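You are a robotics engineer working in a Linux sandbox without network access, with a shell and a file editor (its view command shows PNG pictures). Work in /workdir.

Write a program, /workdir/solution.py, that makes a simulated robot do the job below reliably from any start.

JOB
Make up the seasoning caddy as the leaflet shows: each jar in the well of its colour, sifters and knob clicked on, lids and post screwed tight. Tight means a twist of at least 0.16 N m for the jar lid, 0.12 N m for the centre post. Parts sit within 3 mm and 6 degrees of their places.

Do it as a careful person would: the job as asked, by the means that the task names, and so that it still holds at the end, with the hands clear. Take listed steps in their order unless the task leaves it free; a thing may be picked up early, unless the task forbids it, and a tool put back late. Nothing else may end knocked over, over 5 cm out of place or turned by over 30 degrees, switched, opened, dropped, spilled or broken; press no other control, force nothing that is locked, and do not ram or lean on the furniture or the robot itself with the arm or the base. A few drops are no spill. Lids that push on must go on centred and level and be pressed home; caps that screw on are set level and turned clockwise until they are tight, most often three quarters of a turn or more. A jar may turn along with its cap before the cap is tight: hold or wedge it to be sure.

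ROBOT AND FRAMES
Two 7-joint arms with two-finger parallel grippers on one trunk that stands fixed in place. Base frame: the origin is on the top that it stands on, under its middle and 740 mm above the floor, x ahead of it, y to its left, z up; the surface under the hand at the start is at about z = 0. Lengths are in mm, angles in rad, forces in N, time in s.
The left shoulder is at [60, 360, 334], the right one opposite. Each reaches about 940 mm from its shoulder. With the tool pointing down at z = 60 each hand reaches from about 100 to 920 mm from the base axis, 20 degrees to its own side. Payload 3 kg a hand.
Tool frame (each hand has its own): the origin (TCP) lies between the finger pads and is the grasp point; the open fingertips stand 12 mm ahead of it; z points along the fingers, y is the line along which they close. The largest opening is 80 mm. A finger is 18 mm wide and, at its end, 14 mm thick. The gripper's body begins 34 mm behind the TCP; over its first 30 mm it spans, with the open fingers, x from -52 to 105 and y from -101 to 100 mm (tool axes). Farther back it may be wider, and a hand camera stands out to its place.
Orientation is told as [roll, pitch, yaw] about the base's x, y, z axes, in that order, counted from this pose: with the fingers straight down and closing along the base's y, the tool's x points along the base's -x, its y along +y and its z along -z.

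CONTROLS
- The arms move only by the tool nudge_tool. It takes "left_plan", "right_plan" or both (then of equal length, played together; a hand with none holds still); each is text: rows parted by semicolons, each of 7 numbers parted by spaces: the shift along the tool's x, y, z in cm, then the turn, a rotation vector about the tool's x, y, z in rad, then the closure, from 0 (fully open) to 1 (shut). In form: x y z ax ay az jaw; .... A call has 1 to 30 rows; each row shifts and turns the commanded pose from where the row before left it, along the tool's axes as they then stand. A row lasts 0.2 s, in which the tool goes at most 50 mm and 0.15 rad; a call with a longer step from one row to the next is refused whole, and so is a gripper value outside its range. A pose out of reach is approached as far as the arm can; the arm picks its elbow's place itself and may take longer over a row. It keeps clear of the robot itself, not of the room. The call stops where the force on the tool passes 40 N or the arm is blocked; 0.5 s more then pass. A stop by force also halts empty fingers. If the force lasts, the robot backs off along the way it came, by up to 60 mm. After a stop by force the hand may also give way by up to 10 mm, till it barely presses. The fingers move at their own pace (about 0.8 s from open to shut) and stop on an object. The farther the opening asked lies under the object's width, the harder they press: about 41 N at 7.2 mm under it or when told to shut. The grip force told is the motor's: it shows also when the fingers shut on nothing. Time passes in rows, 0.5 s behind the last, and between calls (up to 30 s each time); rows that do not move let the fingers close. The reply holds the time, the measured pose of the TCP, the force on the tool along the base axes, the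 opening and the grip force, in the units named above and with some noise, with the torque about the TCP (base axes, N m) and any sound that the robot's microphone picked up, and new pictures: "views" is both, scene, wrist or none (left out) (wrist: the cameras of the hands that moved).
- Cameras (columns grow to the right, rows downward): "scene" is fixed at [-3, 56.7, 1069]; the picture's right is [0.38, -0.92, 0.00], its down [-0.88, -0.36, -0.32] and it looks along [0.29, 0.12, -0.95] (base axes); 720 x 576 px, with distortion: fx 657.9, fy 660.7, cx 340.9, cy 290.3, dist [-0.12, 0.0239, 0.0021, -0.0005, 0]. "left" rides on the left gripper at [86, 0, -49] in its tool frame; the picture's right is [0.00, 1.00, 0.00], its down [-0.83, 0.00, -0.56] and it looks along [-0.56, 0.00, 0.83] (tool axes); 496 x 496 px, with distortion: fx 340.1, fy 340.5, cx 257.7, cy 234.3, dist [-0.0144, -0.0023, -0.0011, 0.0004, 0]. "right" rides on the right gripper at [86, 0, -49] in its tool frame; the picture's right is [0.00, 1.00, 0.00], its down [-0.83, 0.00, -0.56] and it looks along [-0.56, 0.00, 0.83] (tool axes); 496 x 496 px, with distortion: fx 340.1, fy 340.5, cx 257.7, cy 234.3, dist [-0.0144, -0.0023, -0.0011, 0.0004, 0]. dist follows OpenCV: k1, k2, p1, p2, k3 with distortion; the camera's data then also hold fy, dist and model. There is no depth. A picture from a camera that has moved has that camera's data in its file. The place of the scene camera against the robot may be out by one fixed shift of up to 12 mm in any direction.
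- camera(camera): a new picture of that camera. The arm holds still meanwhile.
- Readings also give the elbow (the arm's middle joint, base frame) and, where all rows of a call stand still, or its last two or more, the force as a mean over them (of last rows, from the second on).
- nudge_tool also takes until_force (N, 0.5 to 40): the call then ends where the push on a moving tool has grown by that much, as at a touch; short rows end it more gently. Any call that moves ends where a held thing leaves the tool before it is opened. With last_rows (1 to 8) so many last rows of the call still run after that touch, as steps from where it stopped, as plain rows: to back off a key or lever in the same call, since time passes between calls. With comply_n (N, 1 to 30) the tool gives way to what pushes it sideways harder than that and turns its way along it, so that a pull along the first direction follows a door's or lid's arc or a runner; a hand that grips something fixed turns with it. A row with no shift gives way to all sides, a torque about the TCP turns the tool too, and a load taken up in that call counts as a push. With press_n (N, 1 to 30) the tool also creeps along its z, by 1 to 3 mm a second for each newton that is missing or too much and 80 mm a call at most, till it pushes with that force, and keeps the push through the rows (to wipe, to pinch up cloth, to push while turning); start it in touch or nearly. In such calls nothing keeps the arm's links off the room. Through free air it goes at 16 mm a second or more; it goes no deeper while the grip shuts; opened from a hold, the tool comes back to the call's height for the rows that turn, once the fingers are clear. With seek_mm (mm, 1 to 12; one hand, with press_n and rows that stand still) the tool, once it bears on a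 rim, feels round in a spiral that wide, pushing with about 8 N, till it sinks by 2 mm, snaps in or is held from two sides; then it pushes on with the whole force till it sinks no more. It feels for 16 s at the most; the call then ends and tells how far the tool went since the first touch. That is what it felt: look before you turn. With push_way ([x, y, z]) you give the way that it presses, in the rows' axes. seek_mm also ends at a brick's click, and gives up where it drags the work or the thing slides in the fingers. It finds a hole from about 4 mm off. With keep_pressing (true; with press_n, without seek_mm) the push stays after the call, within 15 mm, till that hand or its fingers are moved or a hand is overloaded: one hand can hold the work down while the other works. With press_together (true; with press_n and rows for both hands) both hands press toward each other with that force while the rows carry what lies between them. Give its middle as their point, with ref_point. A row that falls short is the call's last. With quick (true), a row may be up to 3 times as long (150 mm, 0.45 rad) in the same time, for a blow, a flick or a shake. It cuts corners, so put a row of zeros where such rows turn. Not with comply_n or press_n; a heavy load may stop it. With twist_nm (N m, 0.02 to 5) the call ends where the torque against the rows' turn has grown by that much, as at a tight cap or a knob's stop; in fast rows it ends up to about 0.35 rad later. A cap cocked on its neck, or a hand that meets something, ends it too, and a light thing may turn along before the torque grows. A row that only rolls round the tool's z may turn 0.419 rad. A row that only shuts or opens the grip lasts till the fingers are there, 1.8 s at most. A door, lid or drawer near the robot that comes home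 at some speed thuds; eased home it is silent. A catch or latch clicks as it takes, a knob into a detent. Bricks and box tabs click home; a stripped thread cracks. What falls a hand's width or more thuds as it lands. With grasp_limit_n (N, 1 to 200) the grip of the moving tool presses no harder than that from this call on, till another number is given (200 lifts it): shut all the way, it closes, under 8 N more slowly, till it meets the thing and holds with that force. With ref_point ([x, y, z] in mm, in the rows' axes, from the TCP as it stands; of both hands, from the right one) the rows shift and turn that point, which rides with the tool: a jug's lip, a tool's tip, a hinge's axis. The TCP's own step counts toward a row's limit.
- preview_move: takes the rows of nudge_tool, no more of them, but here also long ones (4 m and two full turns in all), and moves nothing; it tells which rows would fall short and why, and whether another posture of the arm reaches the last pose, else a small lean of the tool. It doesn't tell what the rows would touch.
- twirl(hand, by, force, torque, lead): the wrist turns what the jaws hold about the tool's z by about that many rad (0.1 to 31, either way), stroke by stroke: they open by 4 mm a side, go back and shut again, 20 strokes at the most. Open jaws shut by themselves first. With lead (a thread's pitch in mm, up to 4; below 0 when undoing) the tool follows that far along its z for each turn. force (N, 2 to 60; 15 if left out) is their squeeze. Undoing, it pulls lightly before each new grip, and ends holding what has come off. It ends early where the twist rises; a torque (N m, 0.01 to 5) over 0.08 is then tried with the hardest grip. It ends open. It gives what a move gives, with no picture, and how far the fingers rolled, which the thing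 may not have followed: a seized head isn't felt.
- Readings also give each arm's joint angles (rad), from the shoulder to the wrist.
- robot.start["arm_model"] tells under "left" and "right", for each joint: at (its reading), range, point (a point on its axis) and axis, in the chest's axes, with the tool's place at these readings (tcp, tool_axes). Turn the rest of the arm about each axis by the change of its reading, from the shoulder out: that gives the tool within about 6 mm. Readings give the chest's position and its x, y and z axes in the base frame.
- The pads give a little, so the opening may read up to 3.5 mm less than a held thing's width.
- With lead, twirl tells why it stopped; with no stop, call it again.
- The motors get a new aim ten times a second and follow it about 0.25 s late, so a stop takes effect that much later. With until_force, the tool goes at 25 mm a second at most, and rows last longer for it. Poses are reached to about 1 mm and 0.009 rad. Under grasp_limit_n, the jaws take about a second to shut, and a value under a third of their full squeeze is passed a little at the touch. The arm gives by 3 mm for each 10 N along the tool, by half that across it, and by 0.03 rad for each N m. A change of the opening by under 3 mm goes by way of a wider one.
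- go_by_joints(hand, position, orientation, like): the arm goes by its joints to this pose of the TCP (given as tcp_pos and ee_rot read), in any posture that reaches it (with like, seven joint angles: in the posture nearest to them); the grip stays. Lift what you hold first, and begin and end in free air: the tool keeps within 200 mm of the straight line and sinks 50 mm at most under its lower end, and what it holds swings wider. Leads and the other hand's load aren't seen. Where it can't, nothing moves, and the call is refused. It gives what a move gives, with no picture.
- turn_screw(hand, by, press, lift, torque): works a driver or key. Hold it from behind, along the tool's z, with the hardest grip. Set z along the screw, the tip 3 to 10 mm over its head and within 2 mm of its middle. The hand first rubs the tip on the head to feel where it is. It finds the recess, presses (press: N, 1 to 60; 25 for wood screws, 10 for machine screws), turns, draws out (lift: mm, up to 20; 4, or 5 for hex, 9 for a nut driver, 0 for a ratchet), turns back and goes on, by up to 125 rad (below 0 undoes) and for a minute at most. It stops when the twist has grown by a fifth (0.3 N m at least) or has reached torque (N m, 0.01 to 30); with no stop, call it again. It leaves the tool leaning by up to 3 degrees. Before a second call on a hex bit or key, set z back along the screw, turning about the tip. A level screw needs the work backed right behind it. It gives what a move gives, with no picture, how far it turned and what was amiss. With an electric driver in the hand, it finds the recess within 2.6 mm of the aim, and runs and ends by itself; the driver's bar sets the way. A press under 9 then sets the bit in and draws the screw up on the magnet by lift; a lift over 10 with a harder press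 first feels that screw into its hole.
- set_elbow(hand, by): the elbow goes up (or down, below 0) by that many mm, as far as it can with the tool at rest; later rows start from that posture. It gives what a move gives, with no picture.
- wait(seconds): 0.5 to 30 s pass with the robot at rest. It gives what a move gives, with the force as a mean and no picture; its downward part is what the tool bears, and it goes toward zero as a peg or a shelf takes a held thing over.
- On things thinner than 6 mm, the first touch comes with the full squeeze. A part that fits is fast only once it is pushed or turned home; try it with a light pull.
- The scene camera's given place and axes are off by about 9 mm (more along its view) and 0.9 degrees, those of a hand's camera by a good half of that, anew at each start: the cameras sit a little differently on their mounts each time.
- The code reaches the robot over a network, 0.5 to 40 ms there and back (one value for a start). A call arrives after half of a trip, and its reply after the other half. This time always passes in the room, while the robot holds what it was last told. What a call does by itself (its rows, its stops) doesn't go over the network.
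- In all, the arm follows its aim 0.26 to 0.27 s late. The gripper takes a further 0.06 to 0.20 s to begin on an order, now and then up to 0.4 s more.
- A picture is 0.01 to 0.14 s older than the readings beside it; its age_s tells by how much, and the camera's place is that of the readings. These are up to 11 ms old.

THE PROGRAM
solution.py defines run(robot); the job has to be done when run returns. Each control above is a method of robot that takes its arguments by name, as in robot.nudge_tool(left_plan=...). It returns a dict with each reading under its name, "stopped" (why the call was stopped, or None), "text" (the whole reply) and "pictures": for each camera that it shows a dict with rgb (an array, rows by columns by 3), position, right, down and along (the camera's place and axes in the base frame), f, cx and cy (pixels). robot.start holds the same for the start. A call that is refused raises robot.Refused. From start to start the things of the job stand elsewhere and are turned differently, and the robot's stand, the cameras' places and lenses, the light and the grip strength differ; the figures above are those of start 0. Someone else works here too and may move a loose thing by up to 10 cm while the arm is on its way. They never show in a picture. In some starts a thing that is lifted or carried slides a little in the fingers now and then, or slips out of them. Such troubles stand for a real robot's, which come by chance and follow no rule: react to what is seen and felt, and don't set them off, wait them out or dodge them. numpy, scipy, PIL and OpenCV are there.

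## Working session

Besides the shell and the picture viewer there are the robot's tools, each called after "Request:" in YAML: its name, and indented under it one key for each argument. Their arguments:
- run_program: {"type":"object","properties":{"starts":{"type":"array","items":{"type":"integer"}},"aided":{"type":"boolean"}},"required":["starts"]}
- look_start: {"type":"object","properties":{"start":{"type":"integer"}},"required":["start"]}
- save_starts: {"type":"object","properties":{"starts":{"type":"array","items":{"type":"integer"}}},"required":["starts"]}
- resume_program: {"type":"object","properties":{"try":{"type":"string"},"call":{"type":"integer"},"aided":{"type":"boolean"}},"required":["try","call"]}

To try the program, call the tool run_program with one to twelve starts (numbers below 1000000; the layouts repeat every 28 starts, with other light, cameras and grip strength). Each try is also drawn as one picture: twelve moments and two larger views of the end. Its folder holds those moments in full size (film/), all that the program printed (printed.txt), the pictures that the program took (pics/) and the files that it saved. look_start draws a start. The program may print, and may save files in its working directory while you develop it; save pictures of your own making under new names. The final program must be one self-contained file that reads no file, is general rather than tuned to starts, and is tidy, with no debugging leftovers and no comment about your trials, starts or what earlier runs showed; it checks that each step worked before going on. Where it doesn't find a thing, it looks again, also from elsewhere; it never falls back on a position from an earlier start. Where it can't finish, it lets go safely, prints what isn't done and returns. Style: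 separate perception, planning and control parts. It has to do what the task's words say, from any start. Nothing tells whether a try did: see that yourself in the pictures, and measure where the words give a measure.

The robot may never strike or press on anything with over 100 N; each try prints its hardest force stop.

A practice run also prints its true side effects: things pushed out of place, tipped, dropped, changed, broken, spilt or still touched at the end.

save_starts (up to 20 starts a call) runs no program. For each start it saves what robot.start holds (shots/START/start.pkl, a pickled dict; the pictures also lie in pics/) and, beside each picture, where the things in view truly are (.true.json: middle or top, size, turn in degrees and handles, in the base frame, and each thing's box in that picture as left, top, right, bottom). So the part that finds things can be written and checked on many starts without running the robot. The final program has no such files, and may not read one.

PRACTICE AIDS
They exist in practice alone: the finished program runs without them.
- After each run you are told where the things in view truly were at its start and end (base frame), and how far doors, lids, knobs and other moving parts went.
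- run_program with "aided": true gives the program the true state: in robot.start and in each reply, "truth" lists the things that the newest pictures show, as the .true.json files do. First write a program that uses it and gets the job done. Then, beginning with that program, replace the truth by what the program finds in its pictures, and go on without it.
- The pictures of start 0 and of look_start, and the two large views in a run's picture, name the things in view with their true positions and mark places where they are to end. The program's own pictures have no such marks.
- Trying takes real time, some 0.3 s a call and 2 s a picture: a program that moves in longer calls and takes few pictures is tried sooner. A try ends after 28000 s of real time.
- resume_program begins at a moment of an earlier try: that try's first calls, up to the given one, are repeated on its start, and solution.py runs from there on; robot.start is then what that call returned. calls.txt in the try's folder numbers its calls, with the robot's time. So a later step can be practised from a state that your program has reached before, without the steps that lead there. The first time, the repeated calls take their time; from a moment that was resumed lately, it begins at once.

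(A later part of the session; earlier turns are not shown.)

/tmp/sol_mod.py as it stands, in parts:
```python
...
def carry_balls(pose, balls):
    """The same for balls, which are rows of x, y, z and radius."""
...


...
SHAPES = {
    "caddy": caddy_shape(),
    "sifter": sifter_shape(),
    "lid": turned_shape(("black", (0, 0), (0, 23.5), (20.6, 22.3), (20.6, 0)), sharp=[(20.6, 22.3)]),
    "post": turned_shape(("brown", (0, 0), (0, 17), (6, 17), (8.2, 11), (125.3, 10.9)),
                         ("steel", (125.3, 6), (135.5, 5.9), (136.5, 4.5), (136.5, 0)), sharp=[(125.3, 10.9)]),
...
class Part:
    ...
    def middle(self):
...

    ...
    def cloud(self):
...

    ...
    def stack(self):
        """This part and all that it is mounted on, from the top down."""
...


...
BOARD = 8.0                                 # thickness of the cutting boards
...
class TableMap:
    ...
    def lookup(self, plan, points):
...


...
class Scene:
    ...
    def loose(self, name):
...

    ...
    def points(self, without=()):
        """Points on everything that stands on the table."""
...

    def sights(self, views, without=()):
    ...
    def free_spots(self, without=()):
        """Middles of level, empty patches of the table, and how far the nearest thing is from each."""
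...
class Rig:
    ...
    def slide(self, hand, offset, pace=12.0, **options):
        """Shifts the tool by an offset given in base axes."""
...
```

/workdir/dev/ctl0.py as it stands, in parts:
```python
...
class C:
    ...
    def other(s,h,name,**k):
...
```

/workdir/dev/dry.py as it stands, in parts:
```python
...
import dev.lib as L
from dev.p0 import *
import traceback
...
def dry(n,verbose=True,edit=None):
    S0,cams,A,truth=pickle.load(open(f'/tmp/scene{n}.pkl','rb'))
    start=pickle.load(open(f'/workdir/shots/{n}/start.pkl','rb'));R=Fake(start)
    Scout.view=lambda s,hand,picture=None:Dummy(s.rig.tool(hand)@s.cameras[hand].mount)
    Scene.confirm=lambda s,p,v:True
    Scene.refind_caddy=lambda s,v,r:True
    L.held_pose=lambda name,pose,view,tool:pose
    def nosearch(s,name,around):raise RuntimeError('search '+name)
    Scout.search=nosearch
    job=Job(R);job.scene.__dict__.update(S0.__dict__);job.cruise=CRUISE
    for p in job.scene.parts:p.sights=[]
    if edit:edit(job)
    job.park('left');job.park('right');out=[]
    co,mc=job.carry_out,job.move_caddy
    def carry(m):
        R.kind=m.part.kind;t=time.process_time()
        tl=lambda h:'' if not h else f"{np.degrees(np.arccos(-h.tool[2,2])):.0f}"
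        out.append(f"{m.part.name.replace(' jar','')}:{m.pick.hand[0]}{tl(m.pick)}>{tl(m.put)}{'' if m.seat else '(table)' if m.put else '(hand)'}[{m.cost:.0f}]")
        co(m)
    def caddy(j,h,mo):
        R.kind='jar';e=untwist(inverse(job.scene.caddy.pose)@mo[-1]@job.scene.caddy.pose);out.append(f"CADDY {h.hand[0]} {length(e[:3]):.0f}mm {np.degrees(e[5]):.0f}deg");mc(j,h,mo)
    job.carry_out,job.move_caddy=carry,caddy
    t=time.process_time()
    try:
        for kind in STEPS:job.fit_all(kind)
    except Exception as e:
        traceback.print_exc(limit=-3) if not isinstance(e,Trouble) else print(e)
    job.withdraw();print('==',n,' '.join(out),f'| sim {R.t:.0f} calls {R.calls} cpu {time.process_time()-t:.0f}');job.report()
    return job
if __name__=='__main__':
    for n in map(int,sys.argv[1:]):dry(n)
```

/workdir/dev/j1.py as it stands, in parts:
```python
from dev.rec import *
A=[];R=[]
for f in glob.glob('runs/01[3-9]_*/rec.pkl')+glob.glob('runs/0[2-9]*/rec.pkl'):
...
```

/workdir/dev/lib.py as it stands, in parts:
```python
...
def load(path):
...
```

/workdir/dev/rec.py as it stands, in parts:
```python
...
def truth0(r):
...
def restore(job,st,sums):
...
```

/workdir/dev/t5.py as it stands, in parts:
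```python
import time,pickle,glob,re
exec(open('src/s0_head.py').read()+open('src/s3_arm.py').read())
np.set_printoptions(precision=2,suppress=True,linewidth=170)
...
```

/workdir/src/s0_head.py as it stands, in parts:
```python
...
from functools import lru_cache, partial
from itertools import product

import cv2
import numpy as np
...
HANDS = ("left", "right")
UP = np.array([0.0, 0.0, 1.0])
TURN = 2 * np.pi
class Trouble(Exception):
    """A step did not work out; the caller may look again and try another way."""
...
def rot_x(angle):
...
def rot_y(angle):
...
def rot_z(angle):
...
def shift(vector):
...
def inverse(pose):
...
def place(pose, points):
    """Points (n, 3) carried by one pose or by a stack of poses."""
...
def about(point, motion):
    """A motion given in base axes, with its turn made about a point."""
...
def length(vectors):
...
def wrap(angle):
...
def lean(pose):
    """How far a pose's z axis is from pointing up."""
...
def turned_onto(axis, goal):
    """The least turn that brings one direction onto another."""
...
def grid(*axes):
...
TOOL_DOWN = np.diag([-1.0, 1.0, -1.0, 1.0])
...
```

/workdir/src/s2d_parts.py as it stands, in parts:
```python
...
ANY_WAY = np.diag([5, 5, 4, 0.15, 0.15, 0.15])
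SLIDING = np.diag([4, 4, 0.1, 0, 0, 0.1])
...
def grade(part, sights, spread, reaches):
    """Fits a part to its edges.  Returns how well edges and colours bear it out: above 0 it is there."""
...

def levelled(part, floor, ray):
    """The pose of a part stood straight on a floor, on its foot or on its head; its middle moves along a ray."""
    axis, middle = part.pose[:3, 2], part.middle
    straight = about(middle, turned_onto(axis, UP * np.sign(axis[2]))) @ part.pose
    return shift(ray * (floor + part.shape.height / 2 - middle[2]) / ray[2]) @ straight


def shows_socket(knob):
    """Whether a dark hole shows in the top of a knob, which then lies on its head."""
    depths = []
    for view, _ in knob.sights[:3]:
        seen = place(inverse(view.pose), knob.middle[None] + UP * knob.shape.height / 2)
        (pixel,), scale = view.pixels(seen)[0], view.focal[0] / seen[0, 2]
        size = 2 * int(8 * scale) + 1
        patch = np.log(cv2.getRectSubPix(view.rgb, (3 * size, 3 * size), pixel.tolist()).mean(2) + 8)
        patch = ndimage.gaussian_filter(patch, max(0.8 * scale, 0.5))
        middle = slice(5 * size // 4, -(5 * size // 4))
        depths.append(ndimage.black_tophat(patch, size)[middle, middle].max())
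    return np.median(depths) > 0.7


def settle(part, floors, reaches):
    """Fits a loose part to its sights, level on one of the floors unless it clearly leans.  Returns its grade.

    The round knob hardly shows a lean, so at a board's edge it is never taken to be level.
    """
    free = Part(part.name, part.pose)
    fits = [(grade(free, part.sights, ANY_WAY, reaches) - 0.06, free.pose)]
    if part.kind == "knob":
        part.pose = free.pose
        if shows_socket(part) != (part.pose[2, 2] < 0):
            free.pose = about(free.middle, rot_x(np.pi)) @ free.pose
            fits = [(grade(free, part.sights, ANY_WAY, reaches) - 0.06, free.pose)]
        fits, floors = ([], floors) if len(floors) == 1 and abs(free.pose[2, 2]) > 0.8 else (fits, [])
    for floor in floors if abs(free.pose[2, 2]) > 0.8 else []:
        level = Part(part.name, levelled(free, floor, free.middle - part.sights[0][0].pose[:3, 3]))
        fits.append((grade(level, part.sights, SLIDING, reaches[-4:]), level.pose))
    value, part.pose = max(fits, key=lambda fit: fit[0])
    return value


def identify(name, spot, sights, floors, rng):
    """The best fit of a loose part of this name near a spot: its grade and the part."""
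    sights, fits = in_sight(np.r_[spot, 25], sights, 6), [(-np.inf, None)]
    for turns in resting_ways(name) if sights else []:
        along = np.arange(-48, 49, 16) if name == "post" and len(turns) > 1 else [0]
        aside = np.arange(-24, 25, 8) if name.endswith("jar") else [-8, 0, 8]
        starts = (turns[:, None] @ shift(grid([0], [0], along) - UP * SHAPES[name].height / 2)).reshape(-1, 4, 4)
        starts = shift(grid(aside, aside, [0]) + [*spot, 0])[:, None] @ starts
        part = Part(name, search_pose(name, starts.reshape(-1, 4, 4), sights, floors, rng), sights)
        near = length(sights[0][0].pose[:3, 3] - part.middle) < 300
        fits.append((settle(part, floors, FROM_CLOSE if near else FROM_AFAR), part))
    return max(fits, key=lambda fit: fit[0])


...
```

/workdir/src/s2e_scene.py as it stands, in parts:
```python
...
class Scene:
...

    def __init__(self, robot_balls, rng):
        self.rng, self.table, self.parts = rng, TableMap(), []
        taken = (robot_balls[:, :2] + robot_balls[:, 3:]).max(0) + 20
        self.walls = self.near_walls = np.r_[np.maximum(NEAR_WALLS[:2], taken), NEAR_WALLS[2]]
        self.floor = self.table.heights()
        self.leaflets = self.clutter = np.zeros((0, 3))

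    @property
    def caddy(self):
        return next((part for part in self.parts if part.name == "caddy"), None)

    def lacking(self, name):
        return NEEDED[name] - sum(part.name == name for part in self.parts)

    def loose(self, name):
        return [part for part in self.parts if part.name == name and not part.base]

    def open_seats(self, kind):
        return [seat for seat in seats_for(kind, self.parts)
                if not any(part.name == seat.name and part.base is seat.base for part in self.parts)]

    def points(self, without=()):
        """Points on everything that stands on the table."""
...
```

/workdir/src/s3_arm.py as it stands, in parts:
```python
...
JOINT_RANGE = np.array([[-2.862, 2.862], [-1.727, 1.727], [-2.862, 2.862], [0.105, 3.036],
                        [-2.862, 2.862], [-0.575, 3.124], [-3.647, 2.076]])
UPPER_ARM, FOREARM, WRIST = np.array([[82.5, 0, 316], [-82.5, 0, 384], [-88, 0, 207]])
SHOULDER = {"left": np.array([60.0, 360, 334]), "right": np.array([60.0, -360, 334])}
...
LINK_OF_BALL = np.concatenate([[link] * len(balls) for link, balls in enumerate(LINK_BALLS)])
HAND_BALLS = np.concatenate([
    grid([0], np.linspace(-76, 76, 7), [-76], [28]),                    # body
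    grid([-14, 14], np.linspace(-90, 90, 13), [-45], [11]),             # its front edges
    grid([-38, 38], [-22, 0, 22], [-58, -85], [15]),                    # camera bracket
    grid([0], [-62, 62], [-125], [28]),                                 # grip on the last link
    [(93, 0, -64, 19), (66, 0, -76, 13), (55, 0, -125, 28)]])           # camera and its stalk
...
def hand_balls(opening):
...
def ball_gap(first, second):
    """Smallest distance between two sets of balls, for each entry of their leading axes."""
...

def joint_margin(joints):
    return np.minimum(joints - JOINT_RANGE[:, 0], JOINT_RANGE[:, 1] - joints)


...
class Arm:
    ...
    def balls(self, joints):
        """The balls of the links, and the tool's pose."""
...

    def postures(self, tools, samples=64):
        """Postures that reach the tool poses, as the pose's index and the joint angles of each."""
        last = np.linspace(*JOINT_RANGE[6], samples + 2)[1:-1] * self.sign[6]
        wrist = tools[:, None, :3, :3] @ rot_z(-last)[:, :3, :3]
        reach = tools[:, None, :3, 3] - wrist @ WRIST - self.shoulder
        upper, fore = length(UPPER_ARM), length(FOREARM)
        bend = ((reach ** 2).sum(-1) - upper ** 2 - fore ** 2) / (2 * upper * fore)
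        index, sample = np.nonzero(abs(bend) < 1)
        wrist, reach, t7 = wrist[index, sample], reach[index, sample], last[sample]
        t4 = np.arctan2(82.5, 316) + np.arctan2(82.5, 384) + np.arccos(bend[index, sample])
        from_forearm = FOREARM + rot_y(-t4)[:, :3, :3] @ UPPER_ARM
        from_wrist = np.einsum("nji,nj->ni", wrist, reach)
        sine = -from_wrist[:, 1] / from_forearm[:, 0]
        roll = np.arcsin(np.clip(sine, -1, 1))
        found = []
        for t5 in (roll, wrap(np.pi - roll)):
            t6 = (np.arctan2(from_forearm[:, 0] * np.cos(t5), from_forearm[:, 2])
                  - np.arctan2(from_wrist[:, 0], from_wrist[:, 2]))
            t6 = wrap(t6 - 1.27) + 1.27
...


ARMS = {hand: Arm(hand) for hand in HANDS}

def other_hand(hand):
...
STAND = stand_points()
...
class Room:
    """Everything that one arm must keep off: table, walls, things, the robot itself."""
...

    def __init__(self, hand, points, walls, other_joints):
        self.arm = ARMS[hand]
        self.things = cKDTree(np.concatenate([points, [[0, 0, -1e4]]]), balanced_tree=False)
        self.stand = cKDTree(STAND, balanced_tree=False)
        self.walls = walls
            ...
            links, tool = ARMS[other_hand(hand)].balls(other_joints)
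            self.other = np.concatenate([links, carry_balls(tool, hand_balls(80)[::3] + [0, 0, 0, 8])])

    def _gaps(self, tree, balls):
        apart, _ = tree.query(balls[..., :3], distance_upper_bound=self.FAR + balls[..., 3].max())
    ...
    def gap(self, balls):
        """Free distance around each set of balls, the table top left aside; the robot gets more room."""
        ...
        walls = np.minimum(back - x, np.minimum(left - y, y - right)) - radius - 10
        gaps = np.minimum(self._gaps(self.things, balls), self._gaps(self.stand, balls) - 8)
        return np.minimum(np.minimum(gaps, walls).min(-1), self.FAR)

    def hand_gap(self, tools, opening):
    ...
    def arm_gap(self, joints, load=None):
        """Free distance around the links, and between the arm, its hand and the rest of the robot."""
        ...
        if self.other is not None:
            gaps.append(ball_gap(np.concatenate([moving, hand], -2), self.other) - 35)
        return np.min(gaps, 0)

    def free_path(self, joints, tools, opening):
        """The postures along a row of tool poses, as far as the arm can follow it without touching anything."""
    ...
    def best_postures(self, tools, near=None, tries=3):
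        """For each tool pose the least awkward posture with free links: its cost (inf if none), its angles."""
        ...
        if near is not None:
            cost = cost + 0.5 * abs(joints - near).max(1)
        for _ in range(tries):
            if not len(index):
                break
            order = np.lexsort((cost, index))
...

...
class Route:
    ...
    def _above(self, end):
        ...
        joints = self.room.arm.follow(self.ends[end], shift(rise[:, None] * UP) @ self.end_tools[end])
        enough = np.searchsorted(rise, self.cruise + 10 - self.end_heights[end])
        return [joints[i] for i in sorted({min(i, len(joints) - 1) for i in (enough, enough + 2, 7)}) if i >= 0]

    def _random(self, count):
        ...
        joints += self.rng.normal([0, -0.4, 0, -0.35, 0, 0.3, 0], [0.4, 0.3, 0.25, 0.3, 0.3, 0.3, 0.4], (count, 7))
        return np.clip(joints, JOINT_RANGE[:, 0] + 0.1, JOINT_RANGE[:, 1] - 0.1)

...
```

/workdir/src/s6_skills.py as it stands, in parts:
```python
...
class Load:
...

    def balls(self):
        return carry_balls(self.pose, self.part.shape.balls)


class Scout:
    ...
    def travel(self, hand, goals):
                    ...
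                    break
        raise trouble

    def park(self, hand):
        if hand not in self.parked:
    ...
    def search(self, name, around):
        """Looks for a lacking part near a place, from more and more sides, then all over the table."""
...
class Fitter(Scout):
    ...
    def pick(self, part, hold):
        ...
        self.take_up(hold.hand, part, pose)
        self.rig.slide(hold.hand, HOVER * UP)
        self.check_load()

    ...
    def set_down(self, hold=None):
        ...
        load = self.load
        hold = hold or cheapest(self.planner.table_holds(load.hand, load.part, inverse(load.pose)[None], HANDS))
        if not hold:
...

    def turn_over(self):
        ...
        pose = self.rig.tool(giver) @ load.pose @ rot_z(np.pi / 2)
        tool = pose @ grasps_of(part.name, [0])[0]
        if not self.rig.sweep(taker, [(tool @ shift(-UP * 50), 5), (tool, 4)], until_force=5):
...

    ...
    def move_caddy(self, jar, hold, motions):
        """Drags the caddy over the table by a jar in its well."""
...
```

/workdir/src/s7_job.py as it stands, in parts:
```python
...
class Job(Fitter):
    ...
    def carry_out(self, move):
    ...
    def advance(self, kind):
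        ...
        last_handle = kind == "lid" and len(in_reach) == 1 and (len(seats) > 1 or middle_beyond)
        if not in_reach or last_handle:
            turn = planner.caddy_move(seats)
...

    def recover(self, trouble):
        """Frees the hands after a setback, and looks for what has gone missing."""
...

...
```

```bash
cd /workdir; cat >> dev/j1.py <<'EOF'
def cam(h,q0,q):
    links,tool=ARMS[h].balls(np.linspace(q0,q,15));return ball_gap(carry_balls(tool,HAND_BALLS[-3:]),links[:,(LINK_OF_BALL>=2)&(LINK_OF_BALL<=4)]).min()
print('acc',np.sort([cam(*a[:3]) for a in A])[:14].round());print('ref',np.round([cam(*a[:3]) for a in R]))
for a in A:
    if a[2][5]<0.12:print(a[0][0],a[2][3:],round(cam(a[0],a[2],a[2])),end=' | ')
EOF
python -m dev.j1 | tail -3
```

```text
acc [14. 14. 14. 14. 14. 14. 14. 14. 14. 14. 14. 14. 14. 14.]
ref [16. 20. 14. 16. 19. 31. 15. 29. 92. 66. 66. 66. 66. 66. 66. 66. 66. 66. 66. 66. 49.]
r [ 2.53  0.11 -0.02  1.59] 48 | r [ 2.43 -0.01 -0.09  1.37] 39 | l [ 2.59 -0.61 -0.04  0.99] 26 | l [ 2.42 -1.21 -0.47  0.94] 24 | l [ 2.39 -0.6   0.01  0.23] 15 | r [ 2.25 -0.22 -0.16  1.64] 49 | r [2.33 0.19 0.06 1.88] 59 | r [ 2.62 -0.02 -0.05  1.69] 52 | r [ 2.51 -0.14 -0.12  1.46] 42 | r [ 2.62  0.02 -0.05  1.65] 50 | l [ 2.18  1.57  0.02 -0.07] 19 | l [ 2.22  0.79 -0.15 -0.87] 45 | r [ 2.51 -0.14 -0.12  1.46] 42 | r [ 2.62 -0.02 -0.05  1.69] 51 | r [ 2.5  -0.14 -0.12  1.46] 42 | r [ 2.58  0.01 -0.1   1.49] 44 | l [ 2.07 -2.72 -0.47 -3.05] 92 | l [ 2.17 -1.8   0.07 -2.35] 90 | 
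```

```bash
cd /workdir; python - <<'EOF'
p='src/s3_arm.py';s=open(p).read()
s=s.replace('''UPPER_ARM, FOREARM, WRIST =''','''USUAL_RANGE = np.array([[-2.8, 2.8], [-1.05, 1.68], [-1.5, 1.5], [0.4, 2.99],      # the arm doesn't foul itself
                        [-1.45, 1.45], [0.08, 3.08], [-3.6, 2.03]])
UPPER_ARM, FOREARM, WRIST =''')
s=s.replace('''def joint_margin(joints):
    return np.minimum(joints - JOINT_RANGE[:, 0], JOINT_RANGE[:, 1] - joints)
''','''def joint_margin(joints, limits=JOINT_RANGE):
    return np.minimum(joints - limits[:, 0], limits[:, 1] - joints)
''')
s=s.replace("last = np.linspace(*JOINT_RANGE[6], samples + 2)[1:-1] * self.sign[6]","last = np.linspace(*USUAL_RANGE[6], samples + 2)[1:-1] * self.sign[6]")
a=s.index("        roll = np.arcsin(np.clip(sine");b=s.index("ARMS = {hand")
s=s[:a]+'''        t5 = np.arcsin(np.clip(sine, -1, 1))
        t6 = (np.arctan2(from_forearm[:, 0] * np.cos(t5), from_forearm[:, 2])
              - np.arctan2(from_wrist[:, 0], from_wrist[:, 2]))
        t6 = wrap(t6 - 1.27) + 1.27
        arm = wrist @ (rot_y(-t6) @ rot_z(-t5) @ rot_y(-t4))[:, :3, :3]
        way = np.where(arm[:, 2, 0] < 0, 1, -1)         # whether the upper arm leans forwards or backwards
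        t1, t3 = np.arctan2(way * arm[:, 1, 2], way * arm[:, 0, 2]), np.arctan2(way * arm[:, 2, 1], abs(arm[:, 2, 0]))
        t2 = way * np.arccos(np.clip(arm[:, 2, 2], -1, 1))
        joints = np.stack([t1, t2, t3, t4, t5, t6, t7], 1) * self.sign
        good = (abs(sine) <= 1) & (joint_margin(joints, USUAL_RANGE).min(1) > 0)
        return index[good], joints[good]


'''+s[b:]
s=s.replace("def postures(self, tools, samples=64):","def postures(self, tools, samples=96):")
s=s.replace('''    def __init__(self, hand, points, walls, other_joints):
        self.arm = ARMS[hand]
''','''    def __init__(self, hand, points, walls, other_joints, barred=()):
        self.arm, self.barred = ARMS[hand], barred
''')
s=s.replace('''            self.other = np.concatenate([links, carry_balls(tool, hand_balls(80)[::3] + [0, 0, 0, 8])])
''','''            self.other = np.concatenate([links, carry_balls(tool, hand_balls(80)[::3] + [0, 0, 0, 8])])
            self.other[:, 3] += np.where(length(self.other[:, :2] - links[2, :2]) < 90, 14, 35)
''')
s=s.replace("self.other) - 35)","self.other))")
s=s.replace("self._gaps(self.stand, balls) - 8)","self._gaps(self.stand, balls) - 2)")
s=s.replace('''            cost = cost + 0.5 * abs(joints - near).max(1)
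''','''            cost = cost + 0.5 * abs(joints - near).max(1)
        for posture in self.barred:
            cost = cost + 15 * (abs(joints - posture).max(1) < 0.3)
''')
s=s.replace("return np.clip(joints, JOINT_RANGE[:, 0] + 0.1, JOINT_RANGE[:, 1] - 0.1)","return np.clip(joints, USUAL_RANGE[:, 0] + 0.15, USUAL_RANGE[:, 1] - 0.15)")
s=s.replace('''        enough = np.searchsorted(rise''','''        joints = joints[:np.argmin(np.r_[joint_margin(joints, USUAL_RANGE).min(1) > -0.05, False])]
        enough = np.searchsorted(rise''')
open(p,'w').write(s)
EOF
cat > src/s4b_plan.py <<'EOF'


# ======================================================================================================
# Planning: grasps, and which part goes where next
# ======================================================================================================

WIDTH = {"jar": 43.6, "sifter": 38.0, "lid": 46.0, "post": 21.3, "knob": 37.2}          # between the pads
OPENING = {kind: width + 15 for kind, width in WIDTH.items()}
GRASP_HEIGHTS = {"jar": (70, 50, 30), "sifter": (13,), "lid": (15,), "post": (112, 80, 45), "knob": (19,)}
APPROACH, HOVER = 55.0, 42.0                # the hand comes from so far along its fingers; a load from so high
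UPRIGHT_REACH = (312.0, 755.0)              # from a shoulder's axis, where the hand works well pointing down


class Grasp(NamedTuple):
    """A way to hold a part across its y axis: the TCP's height over its foot, the hand's tilt from its axis."""
    height: float
    tilt: float

    @property
    def tool(self):
        return shift(UP * self.height) @ rot_y(self.tilt) @ TOOL_DOWN


@lru_cache
def grasps_of(name, style):
    """The grasps of a part that leave it clear of the gripper's body.

    Styles: "fitting" for its seat; "wide" and "low" to stand it up; "across" to leave it lying; "foot" if it
    is upside down.  Only a jar goes to its seat in a tilted hand.
    """
    shape, heights = SHAPES[name], GRASP_HEIGHTS[name.split()[-1]]
    heights, tilts = {
        "fitting": (heights[:1], np.arange(-2, 3) * 0.2 if shape.square else [0.0]),
        "wide": (heights[:1], np.arange(-5, 6) * 0.2),
        "low": (heights, np.arange(-8, 9) * 0.15),
        "across": (heights, [way * (np.pi / 2 + 0.3 * step) for way in (1, -1) for step in range(-3, 4)]),
        "foot": ([shape.height - heights[0]], np.pi + np.arange(-5, 6) * 0.2)}[style]
    grasps = [Grasp(*pair) for pair in product(heights, tilts)]
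    return [grasp for grasp in grasps if place(inverse(grasp.tool), shape.cloud)[:, 2].min() > -31]


def fingertips(tools, opening):
    return place(tools, grid([-9, 9], np.array([-12, 0, 0, 12]) + np.array([-1, -1, 1, 1]) * opening / 2, [12]))


def clear_of_floor(tools, part):
    """Tool poses lifted until the open fingertips stay above what the part lies on."""
    lowest = fingertips(tools, OPENING[part.kind])[..., 2].min(-1)
    return shift(np.maximum(0, max(part.cloud()[:, 2].min(), 0) + 1 - lowest)[..., None] * UP) @ tools


def straight(tool, offset, steps=4):
    """Tool poses along a shift given in base axes."""
    return shift(np.linspace(0, 1, steps + 1)[1:, None] * offset) @ tool


def beyond_reach(points, hands=HANDS):
    """By how much places lie outside the rings in which the hands work pointing down, or too near an arm's foot."""
    radii = {hand: length(points[..., :2] - SHOULDER[hand][:2]) for hand in HANDS}
    outside = np.min([np.maximum(UPRIGHT_REACH[0] - radii[h], radii[h] - UPRIGHT_REACH[1]) for h in hands], 0)
    return np.maximum(0, np.maximum(outside, 205 - np.minimum(*radii.values())))


@dataclass(eq=False)
class Hold:
    """One hand at a part that rests somewhere."""
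    hand: str
    grasp: Grasp
    pose: np.ndarray            # the part's, turned by its symmetry to suit the grasp
    tool: np.ndarray
    joints: np.ndarray
    approach: np.ndarray        # the posture drawn back along the fingers
    exit: list                  # the shifts that take the part out of its place
    hover: np.ndarray           # the posture at their end
    cost: float


@dataclass(eq=False)
class Move:
    """A part to pick up, and where it is to go: a seat, a spot on the table, or the other hand."""
    part: Part
    pick: Hold
    put: Hold = None
    seat: Seat = None

    @property
    def cost(self):
        if not self.put:
            return self.pick.cost
        return self.pick.cost + self.put.cost + 0.2 * abs(self.pick.joints - self.put.joints).max()


def cheapest(options):
    return min(options, key=lambda option: option.cost, default=None)


def paired(part, picks, puts, seat=None):
    return [Move(part, pick, put, seat) for pick in picks for put in puts if pick.grasp == put.grasp]


def way_out(room, joints, tool, part, cramped):
    """The shifts that free a gripped part, and the posture at their end; a cramped one may first go aside."""
    rise = HOVER * UP
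    asides = place(rot_z(np.arange(8) * TURN / 8), np.array([[55, 0, BOARD + 2]]))[:, 0] if cramped else []
    for shifts in [[rise]] + [[aside, rise] for aside in sorted(asides, key=lambda aside: aside @ tool[:3, 2])]:
        motions = np.eye(4)[None]
        for offset in shifts:
            motions = np.concatenate([motions, straight(motions[-1], offset)])
        gaps = room.gap(carry_balls(motions, part.balls()))
        if gaps.min() > min(gaps[0] - 3, 0):
            path = room.free_path(joints, motions[1:] @ tool, WIDTH[part.kind])
            if len(path) == len(motions) - 1:
                return shifts, path[-1]
    return None


class Planner:
    """Chooses holds and moves for one arm at a time; the other one waits in its rest posture."""

    def __init__(self, scene, joints_of):
        self.scene, self.joints_of = scene, joints_of
        self.rest = dict.fromkeys(HANDS)
        self.barred = {hand: [] for hand in HANDS}      # postures that have not worked out

    def room(self, hand, without=(), other_joints=None):
        other_joints = self.rest[other_hand(hand)] if other_joints is None else other_joints
        return Room(hand, self.scene.points(without), self.scene.walls, other_joints, self.barred[hand])

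    def holds(self, hand, part, grasps, without, near=None, each=2, cramped=False):
        """The best ways, `each` for every grasp, in which a hand can be at a part and take it away.

        A cramped jar may be met askew; the pads then square it up.
        """
        if length(part.middle - SHOULDER[hand]) > 1020:
            return []
        room, opening = self.room(hand, without), OPENING[part.kind]
        if part.shape.square:
            ways = grid(np.arange(4) * TURN / 4, [0, 0.3, -0.3] if cramped else [0], range(len(grasps)))
        else:
            level_y = np.arctan2(part.pose[2, 1], part.pose[2, 0])
            ways = grid(level_y + np.arange(24) * TURN / 24, [0], range(len(grasps)))
        turns, skews, indices = ways[:, 0], ways[:, 1], ways[:, 2].astype(int)
        poses = part.pose @ rot_z(turns)
        exact = poses @ rot_z(skews) @ np.array([grasp.tool for grasp in grasps])[indices]
        tools = clear_of_floor(exact, part)
        lift = (tools - exact)[:, 2, 3]
        usable = np.flatnonzero((lift < (4.5 if part.kind == "sifter" else 8)) & (tools[:, 2, 2] < -0.35))
        gaps = room.hand_gap(tools[usable, None] @ shift(-UP * np.linspace(0, APPROACH, 4)[:, None]), opening).min(1)
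        usable, gaps = usable[gaps > 1.5], gaps[gaps > 1.5]
        tips = fingertips(tools, opening)
        on_board = tips[..., 2] < self.scene.table.lookup(ndimage.maximum_filter(self.scene.floor, 3), tips)
        costs, postures = room.best_postures(tools[usable], near)
        costs += np.maximum(0, 14 - gaps) / 4 + (6 * on_board.mean(1) + lift / 4 + 5 * (1 + tools[:, 2, 2])
                                                 + 8 * abs(tools[:, 2, 1]) + 10 * abs(skews))[usable]
        found = []
        for cost, joints, i in sorted(zip(costs, postures, usable), key=lambda option: option[0]):
            grasp, tool = grasps[indices[i]], tools[i]
            if np.isfinite(cost) and sum(hold.grasp == grasp for hold in found) < each and len(found) < 16:
                back = room.free_path(joints, straight(tool, -APPROACH * tool[:3, 2]), opening)
                out = len(back) == 4 and way_out(room, joints, tool, part, cramped)
                if out:
                    found.append(Hold(hand, grasp, poses[i], tool, joints, back[-1], *out, cost + len(out[0])))
        return found

    def picks(self, hand, part, style, ignoring=(), **manner):
        without = [other for other in self.scene.parts if part in other.stack()] + list(ignoring)
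        return self.holds(hand, part, grasps_of(part.name, style), without, self.joints_of(hand), **manner)

    def seat_holds(self, hand, seat):
        return self.holds(hand, Part(seat.name, seat.pose), grasps_of(seat.name, "fitting"), seat.base.stack(), each=4)

    def direct_moves(self, part, puts, ignoring=()):
        """The moves of a level part straight to a seat; `puts` maps a hand and a seat to its holds there."""
        moves = []
        for hand in HANDS if part.stands else ():
            seats = [seat for other, seat in puts if other == hand and seat.name == part.name]
            picks = self.picks(hand, part, "fitting", ignoring, each=3) if seats else []
            moves += [move for seat in seats for move in paired(part, picks, puts[hand, seat], seat)]
        return moves

    def spots(self, part, hand, room_needed, shunned):
        """Free spots, the handiest first, where a hand may leave a part."""
        spots, room = self.scene.free_spots([part])
        cost = (beyond_reach(spots, [hand]) / 60 + beyond_reach(spots) / 20 - np.minimum(room, 110) / 40
                + length(spots - part.middle) / 500 + np.maximum(0, spots[:, 0] - 450) / 100
                + np.maximum(0, 290 - length(spots - shunned[:, None])).sum(0) / 50)
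        usable = (room > room_needed) & (beyond_reach(spots) < 30)
        chosen = []
        for spot in spots[usable][np.argsort(cost[usable])]:
            if len(chosen) < 14 and all(length(spot - other) > 90 for other in chosen):
                chosen.append(spot)
        return chosen

    def table_holds(self, hand, part, grasps, useful=lambda there: True, lying=False, shunned=()):
        """Holds that leave a part on a free spot of the table, standing or lying, where it is of use."""
        for spot in self.spots(part, hand, 95 if lying else 56, np.array([self.scene.caddy.middle, *shunned])):
            poses = shift(spot) @ rot_z(np.arange(3 if part.shape.square else 1) * np.pi / 6)
            if lying:
                laid = shift(UP * part.shape.half_width) @ rot_y(np.pi / 2) @ shift(-UP * part.shape.height / 2)
                poses = shift(spot) @ rot_z(np.arange(8) * TURN / 8) @ laid
            found = []
            for there in (Part(part.name, pose) for pose in poses):
                holds = self.holds(hand, there, grasps, [part])
                found += holds if holds and useful(there) else []
            if found:
                return found
        return []

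    def relocation(self, part, useful=lambda there: True, shunned=()):
        """A move that stands an ill-placed part on a useful spot, or is a first step to that."""
        if part.pose[2, 2] < -0.5:
            return cheapest([Move(part, pick) for hand in HANDS for pick in self.picks(hand, part, "foot")])

        def can_be_stood_up(there):
            return any(self.picks(hand, there, "wide", [part]) for hand in HANDS)

        lies = part.kind in ("jar", "post") and lean(part.pose) > 0.8
        for style, cramped in [("wide", False), ("low", True)] + [("across", True)] * lies:
            moves, lying = [], style == "across"
            for hand in HANDS:
                picks = self.picks(hand, part, style, cramped=cramped)
                if picks:
                    puts = self.table_holds(hand, part, sorted({pick.grasp for pick in picks}),
                                            can_be_stood_up if lying else useful, lying, shunned)
                    moves += paired(part, picks, puts)
            if moves:
                return cheapest(moves)
        return None

    def clearance(self, part):
        """A move that takes away a loose neighbour which keeps the hands from a part."""
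        near = [other for other in self.scene.parts if other is not part and not other.base
                and other.kind != "caddy" and length(other.middle - part.middle) < 200]
        styles = ("foot",) if part.pose[2, 2] < -0.5 else ("low", "across")

        def ways(ignoring):
            return sum(len(self.picks(*way, ignoring, cramped=True)) for way in product(HANDS, [part], styles))

        as_it_is = ways(())
        for blockers in [[other] for other in near] + [near]:
            if ways(blockers) > as_it_is:
                moves = filter(None, (self.relocation(other, shunned=[part.middle]) for other in blockers))
                return cheapest(moves)
        return None

    def next_move(self, puts):
        """The best move of a loose part towards one of these seats, or None."""
        names = {seat.name for _, seat in puts}
        parts = [part for part in self.scene.parts if part.name in names and not part.base]
        move = cheapest([move for part in parts for move in self.direct_moves(part, puts)])
        for part in parts:
            move = move or self.relocation(part, partial(self.direct_moves, puts=puts, ignoring=[part]))
        for part in parts:
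            move = move or self.clearance(part)
        return move

    def handover(self, giver, name, grasp):
        """Where the other hand can take a part that is held by its foot: the postures of giver and taker."""
        taker, opening = other_hand(giver), OPENING[name.split()[-1]]
        x, y, z, yaw, roll = grid([330, 420, 510], [-80, 0, 80], [400, 470], [-0.6, 0, 0.6], np.arange(8) * TURN / 8).T
        poses = shift(np.c_[x, y, z]) @ rot_z(yaw) @ rot_x(np.sign(SHOULDER[giver][1]) * np.pi / 2) @ rot_z(roll)
        tools = {giver: poses @ grasp, taker: poses @ rot_z(np.pi / 2) @ grasps_of(name, "fitting")[0].tool}
        rooms = {hand: Room(hand, self.scene.points(), self.scene.walls, None, self.barred[hand]) for hand in HANDS}
        costs, joints = zip(*[rooms[hand].best_postures(tools[hand]) for hand in (giver, taker)])
        for i in np.argsort(sum(costs))[:40]:
            tool, beside_giver = tools[taker][i], self.room(taker, (), joints[0][i])
            path = rooms[taker].free_path(joints[1][i], straight(tool, -90 * tool[:3, 2]), opening)
            if np.isfinite(sum(costs)[i]) and len(path) == 4 and beside_giver.arm_gap(path[-1]) > 0:
                return joints[0][i], path[-1]
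        raise Trouble(f"the hands cannot meet to turn the {name} over")

    def free_turn(self, hand, seat, way, most):
        """How far the hand can turn about a seat's axis from where it is, clockwise if `way` is -1."""
        room, joints = self.room(hand, seat.base.stack()), self.joints_of(hand)
        tools = about(seat.pose[:3, 3], rot_z(way * np.arange(0.1, most + 0.15, 0.1))) @ room.arm.tool(joints)
        return max(0.1 * len(room.free_path(joints, tools, OPENING[seat.name])) - 0.1, 0)

    def caddy_shifts(self):
        """Straight shifts of the caddy through free room that bring its middle within reach, and no shift."""
        scene, centre = self.scene, self.scene.caddy.pose[:2, 3]
        things = np.r_[scene.points([part for part in scene.parts if scene.caddy in part.stack()]), STAND]
        tree = cKDTree(np.r_[things[things[:, 2] < 120], scene.table.cells[scene.floor.ravel() > 0]][:, :2])
        shifts = grid(np.arange(-120, 121, 8), np.arange(-120, 121, 8))
        gaps = tree.query(centre + np.linspace(0, 1, 6)[:, None, None] * shifts)[0] - scene.caddy.shape.half_width
        free = gaps.min(0) > min(gaps[0, 0] - 1, 8)
        cost = beyond_reach(centre + shifts) + length(shifts) / 5 + np.maximum(0, 20 - gaps[-1]) / 2
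        return [np.zeros(3)] + [np.r_[offset, 0] for offset in shifts[free][np.argsort(cost[free])[:7:3]]]

    def caddy_move(self, seats):
        """A way to turn and shift the caddy, by a jar without a lid, so that more of these seats come in reach.

        Returns the jar, the hold on it and the motions (base frame) to go through, or None.
        """
        caddy, places = self.scene.caddy, np.array([seat.pose[:3, 3] for seat in seats])
        places = np.r_[places, [caddy.pose[:3, 3]] * 2]
        carried = [part for part in self.scene.parts if caddy in part.stack()]
        lidded = [part.stack()[-2] for part in carried if part.kind == "lid"]

        def worth(motions):
            beyond = beyond_reach(place(motions, places))
            return (beyond == 0).sum(-1) - np.minimum(beyond, 150).sum(-1) / 400

        ways = []
        for offset, way in product(self.caddy_shifts(), (1, -1)):
            turns = about(caddy.pose[:3, 3] + offset, rot_z(way * np.arange(0.1, 3.5, 0.1))) @ shift(offset)
            motions = np.concatenate([straight(np.eye(4), offset, int(length(offset) / 10) + 1), turns])
            ways.append((motions, worth(motions) - np.arange(len(motions)) / 100))
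        best, option = worth(np.eye(4)) - 0.05, None
        for hand, jar in product(HANDS, [part for part in carried if part.kind == "jar" and part not in lidded]):
            room = self.room(hand, carried)
            for hold, (motions, values) in product(self.picks(hand, jar, "fitting", each=4), ways):
                values = values - hold.cost / 30
                if values.max() > best:
                    path = room.free_path(hold.joints, motions[:values.argmax() + 1] @ hold.tool, OPENING["jar"])
                    for end in np.argsort(-values[:len(path)])[:4]:
                        tool = motions[end] @ hold.tool
                        away = room.free_path(path[end], straight(tool, -APPROACH * tool[:3, 2]), OPENING["jar"])
                        if values[end] > best and len(away) == 4:
                            best, option = values[end], (jar, hold, motions[:end + 1])
        return option
EOF
python - <<'EOF'
p='/workdir/src/s0_head.py';s=open(p).read()
s=s.replace("from itertools import product\n","from itertools import product\nfrom typing import NamedTuple\n");open(p,'w').write(s)
p='/workdir/src/s7_job.py';s=open(p).read()
a=s.index("        if not in_reach or last_handle:");b=s.index("    def recover(")
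s=s[:a]+'''        if last_handle and (turn := planner.caddy_move(seats)):
            return self.move_caddy(*turn)
        for name in {seat.name for seat in in_reach}:
            if not scene.loose(name) or name in self.last_seen:
                return self.search(name, self.last_seen.pop(name, None))
        if move := planner.next_move(puts):
            return self.carry_out(move)
        if len(in_reach) < len(seats) and (turn := planner.caddy_move([s for s in seats if s not in in_reach])):
            return self.move_caddy(*turn)
        raise Trouble(f"no {kind} can be brought to its place")

'''+s[b:]
open(p,'w').write(s)
p='/workdir/src/s6_skills.py';s=open(p).read()
s=s.replace("        self.rig.slide(hold.hand, HOVER * UP)\n","        for offset in hold.exit:\n            self.rig.slide(hold.hand, offset)\n")
s=s.replace('grasps_of(part.name, [0])[0]','grasps_of(part.name, "fitting")[0].tool')
s=s.replace("inverse(load.pose)[None], HANDS))","[load.grasp]))")
s=s.replace('''    def balls(self):
        return carry_balls(self.pose, self.part.shape.balls)
''','''    @property
    def grasp(self):
        tool = inverse(self.pose)
        return Grasp(tool[2, 3], np.arctan2(-tool[0, 2], -tool[2, 2]))

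    def balls(self):
        return carry_balls(self.pose, self.part.shape.balls)
''')
s=s.replace('''        raise trouble

    def park''','''        self.planner.barred[hand] += list(goals)
        raise trouble

    def park''')
open(p,'w').write(s)
p='/workdir/src/s2d_parts.py';s=open(p).read()
a=s.index("def levelled(");b=s.index("def shows_socket")
s=s[:a]+'''def face_up(part):
    """Of the directions (base axes) in which a part's flat faces look, the one that is nearest to up."""
    axes = part.pose[:3, :3].T if part.shape.square else part.pose[:3, 2:3].T
    return max(np.r_[axes, -axes], key=lambda axis: axis[2])


def levelled(part, floor, ray):
    """The pose of a part laid flat on a floor; its middle moves along a ray."""
    flat = about(part.middle, turned_onto(face_up(part), UP)) @ part.pose
    return shift(ray * (floor - place(flat, part.shape.cloud)[:, 2].min()) / ray[2]) @ flat


'''+s[b:]
a=s.index("def settle(");b=s.index("def identify")
s=s[:a]+'''def settle(part, floors, reaches):
    """Fits a loose part to its sights, flat on one of the floors unless it clearly leans.  Returns its grade.

    The round knob hardly shows a lean, so at a board's edge it is never taken to be level.
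    """
    free = Part(part.name, part.pose)
    value = grade(free, part.sights, ANY_WAY, reaches)
    if part.kind == "knob" and shows_socket(free.middle, part.sights) != (free.pose[2, 2] < 0):
        free.pose = about(free.middle, rot_x(np.pi)) @ free.pose
        value = grade(free, part.sights, ANY_WAY, reaches)
    slant, fits = np.arccos(min(face_up(free)[2], 1)), []
    must_be_flat = slant < (0.6 if part.kind == "knob" else 0.2) if len(floors) == 1 else slant < 0.07
    if not must_be_flat or part.kind == "knob" and len(floors) > 1:
        fits.append((value - 0.06, free.pose))
    for floor in floors if slant < 0.6 and (part.kind != "knob" or len(floors) == 1) else []:
        level = Part(part.name, levelled(free, floor, free.middle - part.sights[0][0].pose[:3, 3]))
        fits.append((grade(level, part.sights, SLIDING, reaches[-4:]), level.pose))
    value, part.pose = max(fits, key=lambda fit: fit[0])
    return value


'''+s[b:]
s=s.replace('''def shows_socket(knob):
    """Whether a dark hole shows in the top of a knob, which then lies on its head."""
    depths = []
    for view, _ in knob.sights[:3]:
        seen = place(inverse(view.pose), knob.middle[None] + UP * knob.shape.height / 2)''','''def shows_socket(middle, sights):
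    """Whether a dark hole shows in the top of a knob, which then lies on its head."""
    depths = []
    for view, _ in sights[:3]:
        seen = place(inverse(view.pose), middle[None] + UP * SHAPES["knob"].height / 2)''')
open(p,'w').write(s)
EOF
cat > dev/scenes.py <<'EOF'
# planner test scenes for all 28 layouts: estimated maps, parts snapped flat where the truth says so
from dev.rec import *
class J:pass
out={}
for n in range(28):
    f=[x for x in glob.glob(f'/workdir/runs/01[34]_start{n}/rec.pkl')]
    if f:
        r=rec(f[0].split('/')[-2]);st=r['check'][0];sums=r['sums'];T=truth0(r) if '013' in f[0] else r['start']['truth']+[t for x in r['rec'][:55] if x[2] for t in x[2].get('truth',[])]
    else:
        S,cams,A,T=pickle.load(open(f'/tmp/scene{n}.pkl','rb'));sums=S.table.sums
        st=dict(parts=[(p.name,p.pose,None) for p in S.parts],leaflets=S.leaflets,clutter=S.clutter,walls=S.walls,near_walls=S.near_walls,cams={h:(c.mount,c.error,c.cast) for h,c in cams.items()})
    P=[]
    for name,pose,_ in st['parts']:
        p=Part(name,pose);c=[t for t in T if NAME.get(t['name'])==name and length(p.middle-t['centre'])<12]
        if c and c[0]['tilt'] in(0,90,180) and name!='caddy' and not(name=='post' and c[0]['tilt']):
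            pose=levelled(p,8. if c[0]['foot_top_z'][0]>4 else 0.,-UP)
        P.append((name,pose,None))
    st['parts']=P;out[n]=(st,np.float32(sums))
pickle.dump(out,open('/workdir/dev/scenes.pkl','wb'))
EOF
python -m dev.scenes
python - <<'EOF'
p='/workdir/dev/dry.py';s=open(p).read()
s=s.replace("from dev.p0 import *","from dev.rec import *\nSC=pickle.load(open('/workdir/dev/scenes.pkl','rb'))")
s=s.replace("    S0,cams,A,truth=pickle.load(open(f'/tmp/scene{n}.pkl','rb'))\n","").replace("job.scene.__dict__.update(S0.__dict__)","restore(job,*SC[n])")
s=s.replace("np.arccos(-h.tool[2,2])","np.arccos(min(1,-h.tool[2,2]))")
s=s.replace('''out.append(f"{m.part.name.replace(' jar','')}:''','''(out.append if verbose or m.cost>9 or not m.seat else len)(f"{m.part.name.replace(' jar','')}{'*'*(len(m.pick.exit)-1)}:''')
s=s.replace("for n in map(int,sys.argv[1:]):dry(n)","L.PATIENCE=2\n    for n in map(int,sys.argv[1:]):dry(n,False)")
open(p,'w').write(s)
EOF
cat > dryall.sh <<'EOF'
export OMP_NUM_THREADS=1 OPENBLAS_NUM_THREADS=1; cd /workdir; echo "$@" | tr ' ' '\n' | xargs -P2 -I{} sh -c 'python -m dev.dry {} > /tmp/dry{}.txt 2>&1'; for n in "$@"; do uniq /tmp/dry$n.txt | grep -v "made up\|given up"; done
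EOF
sh dryall.sh 0 6 11 13 22 24 26 4
```

```text
Traceback (most recent call last):
  File "/tmp/sol_mod.py", line 2246, in advance
    if move := planner.next_move(puts):
               ~~~~~~~~~~~~~~~~~^^^^^^
  File "/tmp/sol_mod.py", line 1685, in next_move
    move = move or self.relocation(part, partial(self.direct_moves, puts=puts, ignoring=[part]))
                   ~~~~~~~~~~~~~~~^^^^^^^^^^^^^^^^^^^^^^^^^^^^^^^^^^^^^^^^^^^^^^^^^^^^^^^^^^^^^^
  File "/tmp/sol_mod.py", line 1651, in relocation
    for style, cramped in [("wide", False), ("low", True)] + [("across", True)] * lies:
                                                             ~~~~~~~~~~~~~~~~~~~^~~~~~
TypeError: can't multiply sequence by non-int of type 'numpy.bool'
== 0  | sim 82 calls 43 cpu 11
Not fitted: 1 x red jar, 1 x green jar, 1 x post, 1 x knob, 5 x lid, 5 x sifter
Traceback (most recent call last):
  File "/tmp/sol_mod.py", line 2246, in advance
    if move := planner.next_move(puts):
               ~~~~~~~~~~~~~~~~~^^^^^^
  File "/tmp/sol_mod.py", line 1685, in next_move
    move = move or self.relocation(part, partial(self.direct_moves, puts=puts, ignoring=[part]))
                   ~~~~~~~~~~~~~~~^^^^^^^^^^^^^^^^^^^^^^^^^^^^^^^^^^^^^^^^^^^^^^^^^^^^^^^^^^^^^^
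  File "/tmp/sol_mod.py", line 1651, in relocation
    for style, cramped in [("wide", False), ("low", True)] + [("across", True)] * lies:
                                                             ~~~~~~~~~~~~~~~~~~~^~~~~~
TypeError: can't multiply sequence by non-int of type 'numpy.bool'
== 6  | sim 90 calls 49 cpu 14
Not fitted: 1 x purple jar, 1 x blue jar, 1 x post, 1 x knob, 5 x lid, 5 x sifter
Traceback (most recent call last):
  File "/tmp/sol_mod.py", line 2246, in advance
    if move := planner.next_move(puts):
               ~~~~~~~~~~~~~~~~~^^^^^^
  File "/tmp/sol_mod.py", line 1685, in next_move
    move = move or self.relocation(part, partial(self.direct_moves, puts=puts, ignoring=[part]))
                   ~~~~~~~~~~~~~~~^^^^^^^^^^^^^^^^^^^^^^^^^^^^^^^^^^^^^^^^^^^^^^^^^^^^^^^^^^^^^^
  File "/tmp/sol_mod.py", line 1651, in relocation
    for style, cramped in [("wide", False), ("low", True)] + [("across", True)] * lies:
                                                             ~~~~~~~~~~~~~~~~~~~^~~~~~
TypeError: can't multiply sequence by non-int of type 'numpy.bool'
== 11  | sim 73 calls 40 cpu 17
Not fitted: 1 x red jar, 1 x yellow jar, 1 x post, 1 x knob, 5 x lid, 5 x sifter
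Traceback (most recent call last):
  File "/tmp/sol_mod.py", line 2246, in advance
    if move := planner.next_move(puts):
               ~~~~~~~~~~~~~~~~~^^^^^^
  File "/tmp/sol_mod.py", line 1685, in next_move
    move = move or self.relocation(part, partial(self.direct_moves, puts=puts, ignoring=[part]))
                   ~~~~~~~~~~~~~~~^^^^^^^^^^^^^^^^^^^^^^^^^^^^^^^^^^^^^^^^^^^^^^^^^^^^^^^^^^^^^^
  File "/tmp/sol_mod.py", line 1651, in relocation
    for style, cramped in [("wide", False), ("low", True)] + [("across", True)] * lies:
                                                             ~~~~~~~~~~~~~~~~~~~^~~~~~
TypeError: can't multiply sequence by non-int of type 'numpy.bool'
== 13  | sim 84 calls 45 cpu 12
Not fitted: 1 x green jar, 1 x blue jar, 1 x post, 1 x knob, 5 x lid, 5 x sifter
Traceback (most recent call last):
  File "/tmp/sol_mod.py", line 2246, in advance
    if move := planner.next_move(puts):
               ~~~~~~~~~~~~~~~~~^^^^^^
  File "/tmp/sol_mod.py", line 1685, in next_move
    move = move or self.relocation(part, partial(self.direct_moves, puts=puts, ignoring=[part]))
                   ~~~~~~~~~~~~~~~^^^^^^^^^^^^^^^^^^^^^^^^^^^^^^^^^^^^^^^^^^^^^^^^^^^^^^^^^^^^^^
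  File "/tmp/sol_mod.py", line 1651, in relocation
    for style, cramped in [("wide", False), ("low", True)] + [("across", True)] * lies:
                                                             ~~~~~~~~~~~~~~~~~~~^~~~~~
TypeError: can't multiply sequence by non-int of type 'numpy.bool'
== 22  | sim 109 calls 57 cpu 18
Not fitted: 1 x purple jar, 1 x post, 1 x knob, 5 x lid, 5 x sifter
Traceback (most recent call last):
  File "/tmp/sol_mod.py", line 2246, in advance
    if move := planner.next_move(puts):
               ~~~~~~~~~~~~~~~~~^^^^^^
  File "/tmp/sol_mod.py", line 1685, in next_move
    move = move or self.relocation(part, partial(self.direct_moves, puts=puts, ignoring=[part]))
                   ~~~~~~~~~~~~~~~^^^^^^^^^^^^^^^^^^^^^^^^^^^^^^^^^^^^^^^^^^^^^^^^^^^^^^^^^^^^^^
  File "/tmp/sol_mod.py", line 1651, in relocation
    for style, cramped in [("wide", False), ("low", True)] + [("across", True)] * lies:
                                                             ~~~~~~~~~~~~~~~~~~~^~~~~~
TypeError: can't multiply sequence by non-int of type 'numpy.bool'
== 24  | sim 78 calls 43 cpu 13
Not fitted: 1 x red jar, 1 x yellow jar, 1 x post, 1 x knob, 5 x lid, 5 x sifter
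Setback: there is no way for the left arm
== 26 green:l23>23[21] | sim 103 calls 54 cpu 25
Not fitted: 1 x red jar, 1 x green jar, 1 x post, 1 x knob, 5 x lid, 5 x sifter
Setback: there is no way for the right arm
== 4 CADDY l 51mm 143deg sifter:l46>46(table)[10] CADDY l 0mm 143deg sifter:r0>0(table)[4] sifter:l6>11(table)[5] CADDY l 0mm -143deg lid:r34>34(table)[6] lid:l11>11(table)[3] CADDY l 0mm -23deg lid:r0>0(table)[5] lid:r0>0(table)[5] lid:r0>0(table)[5] | sim 688 calls 354 cpu 81
Not fitted: 1 x post, 1 x knob, 1 x lid
```

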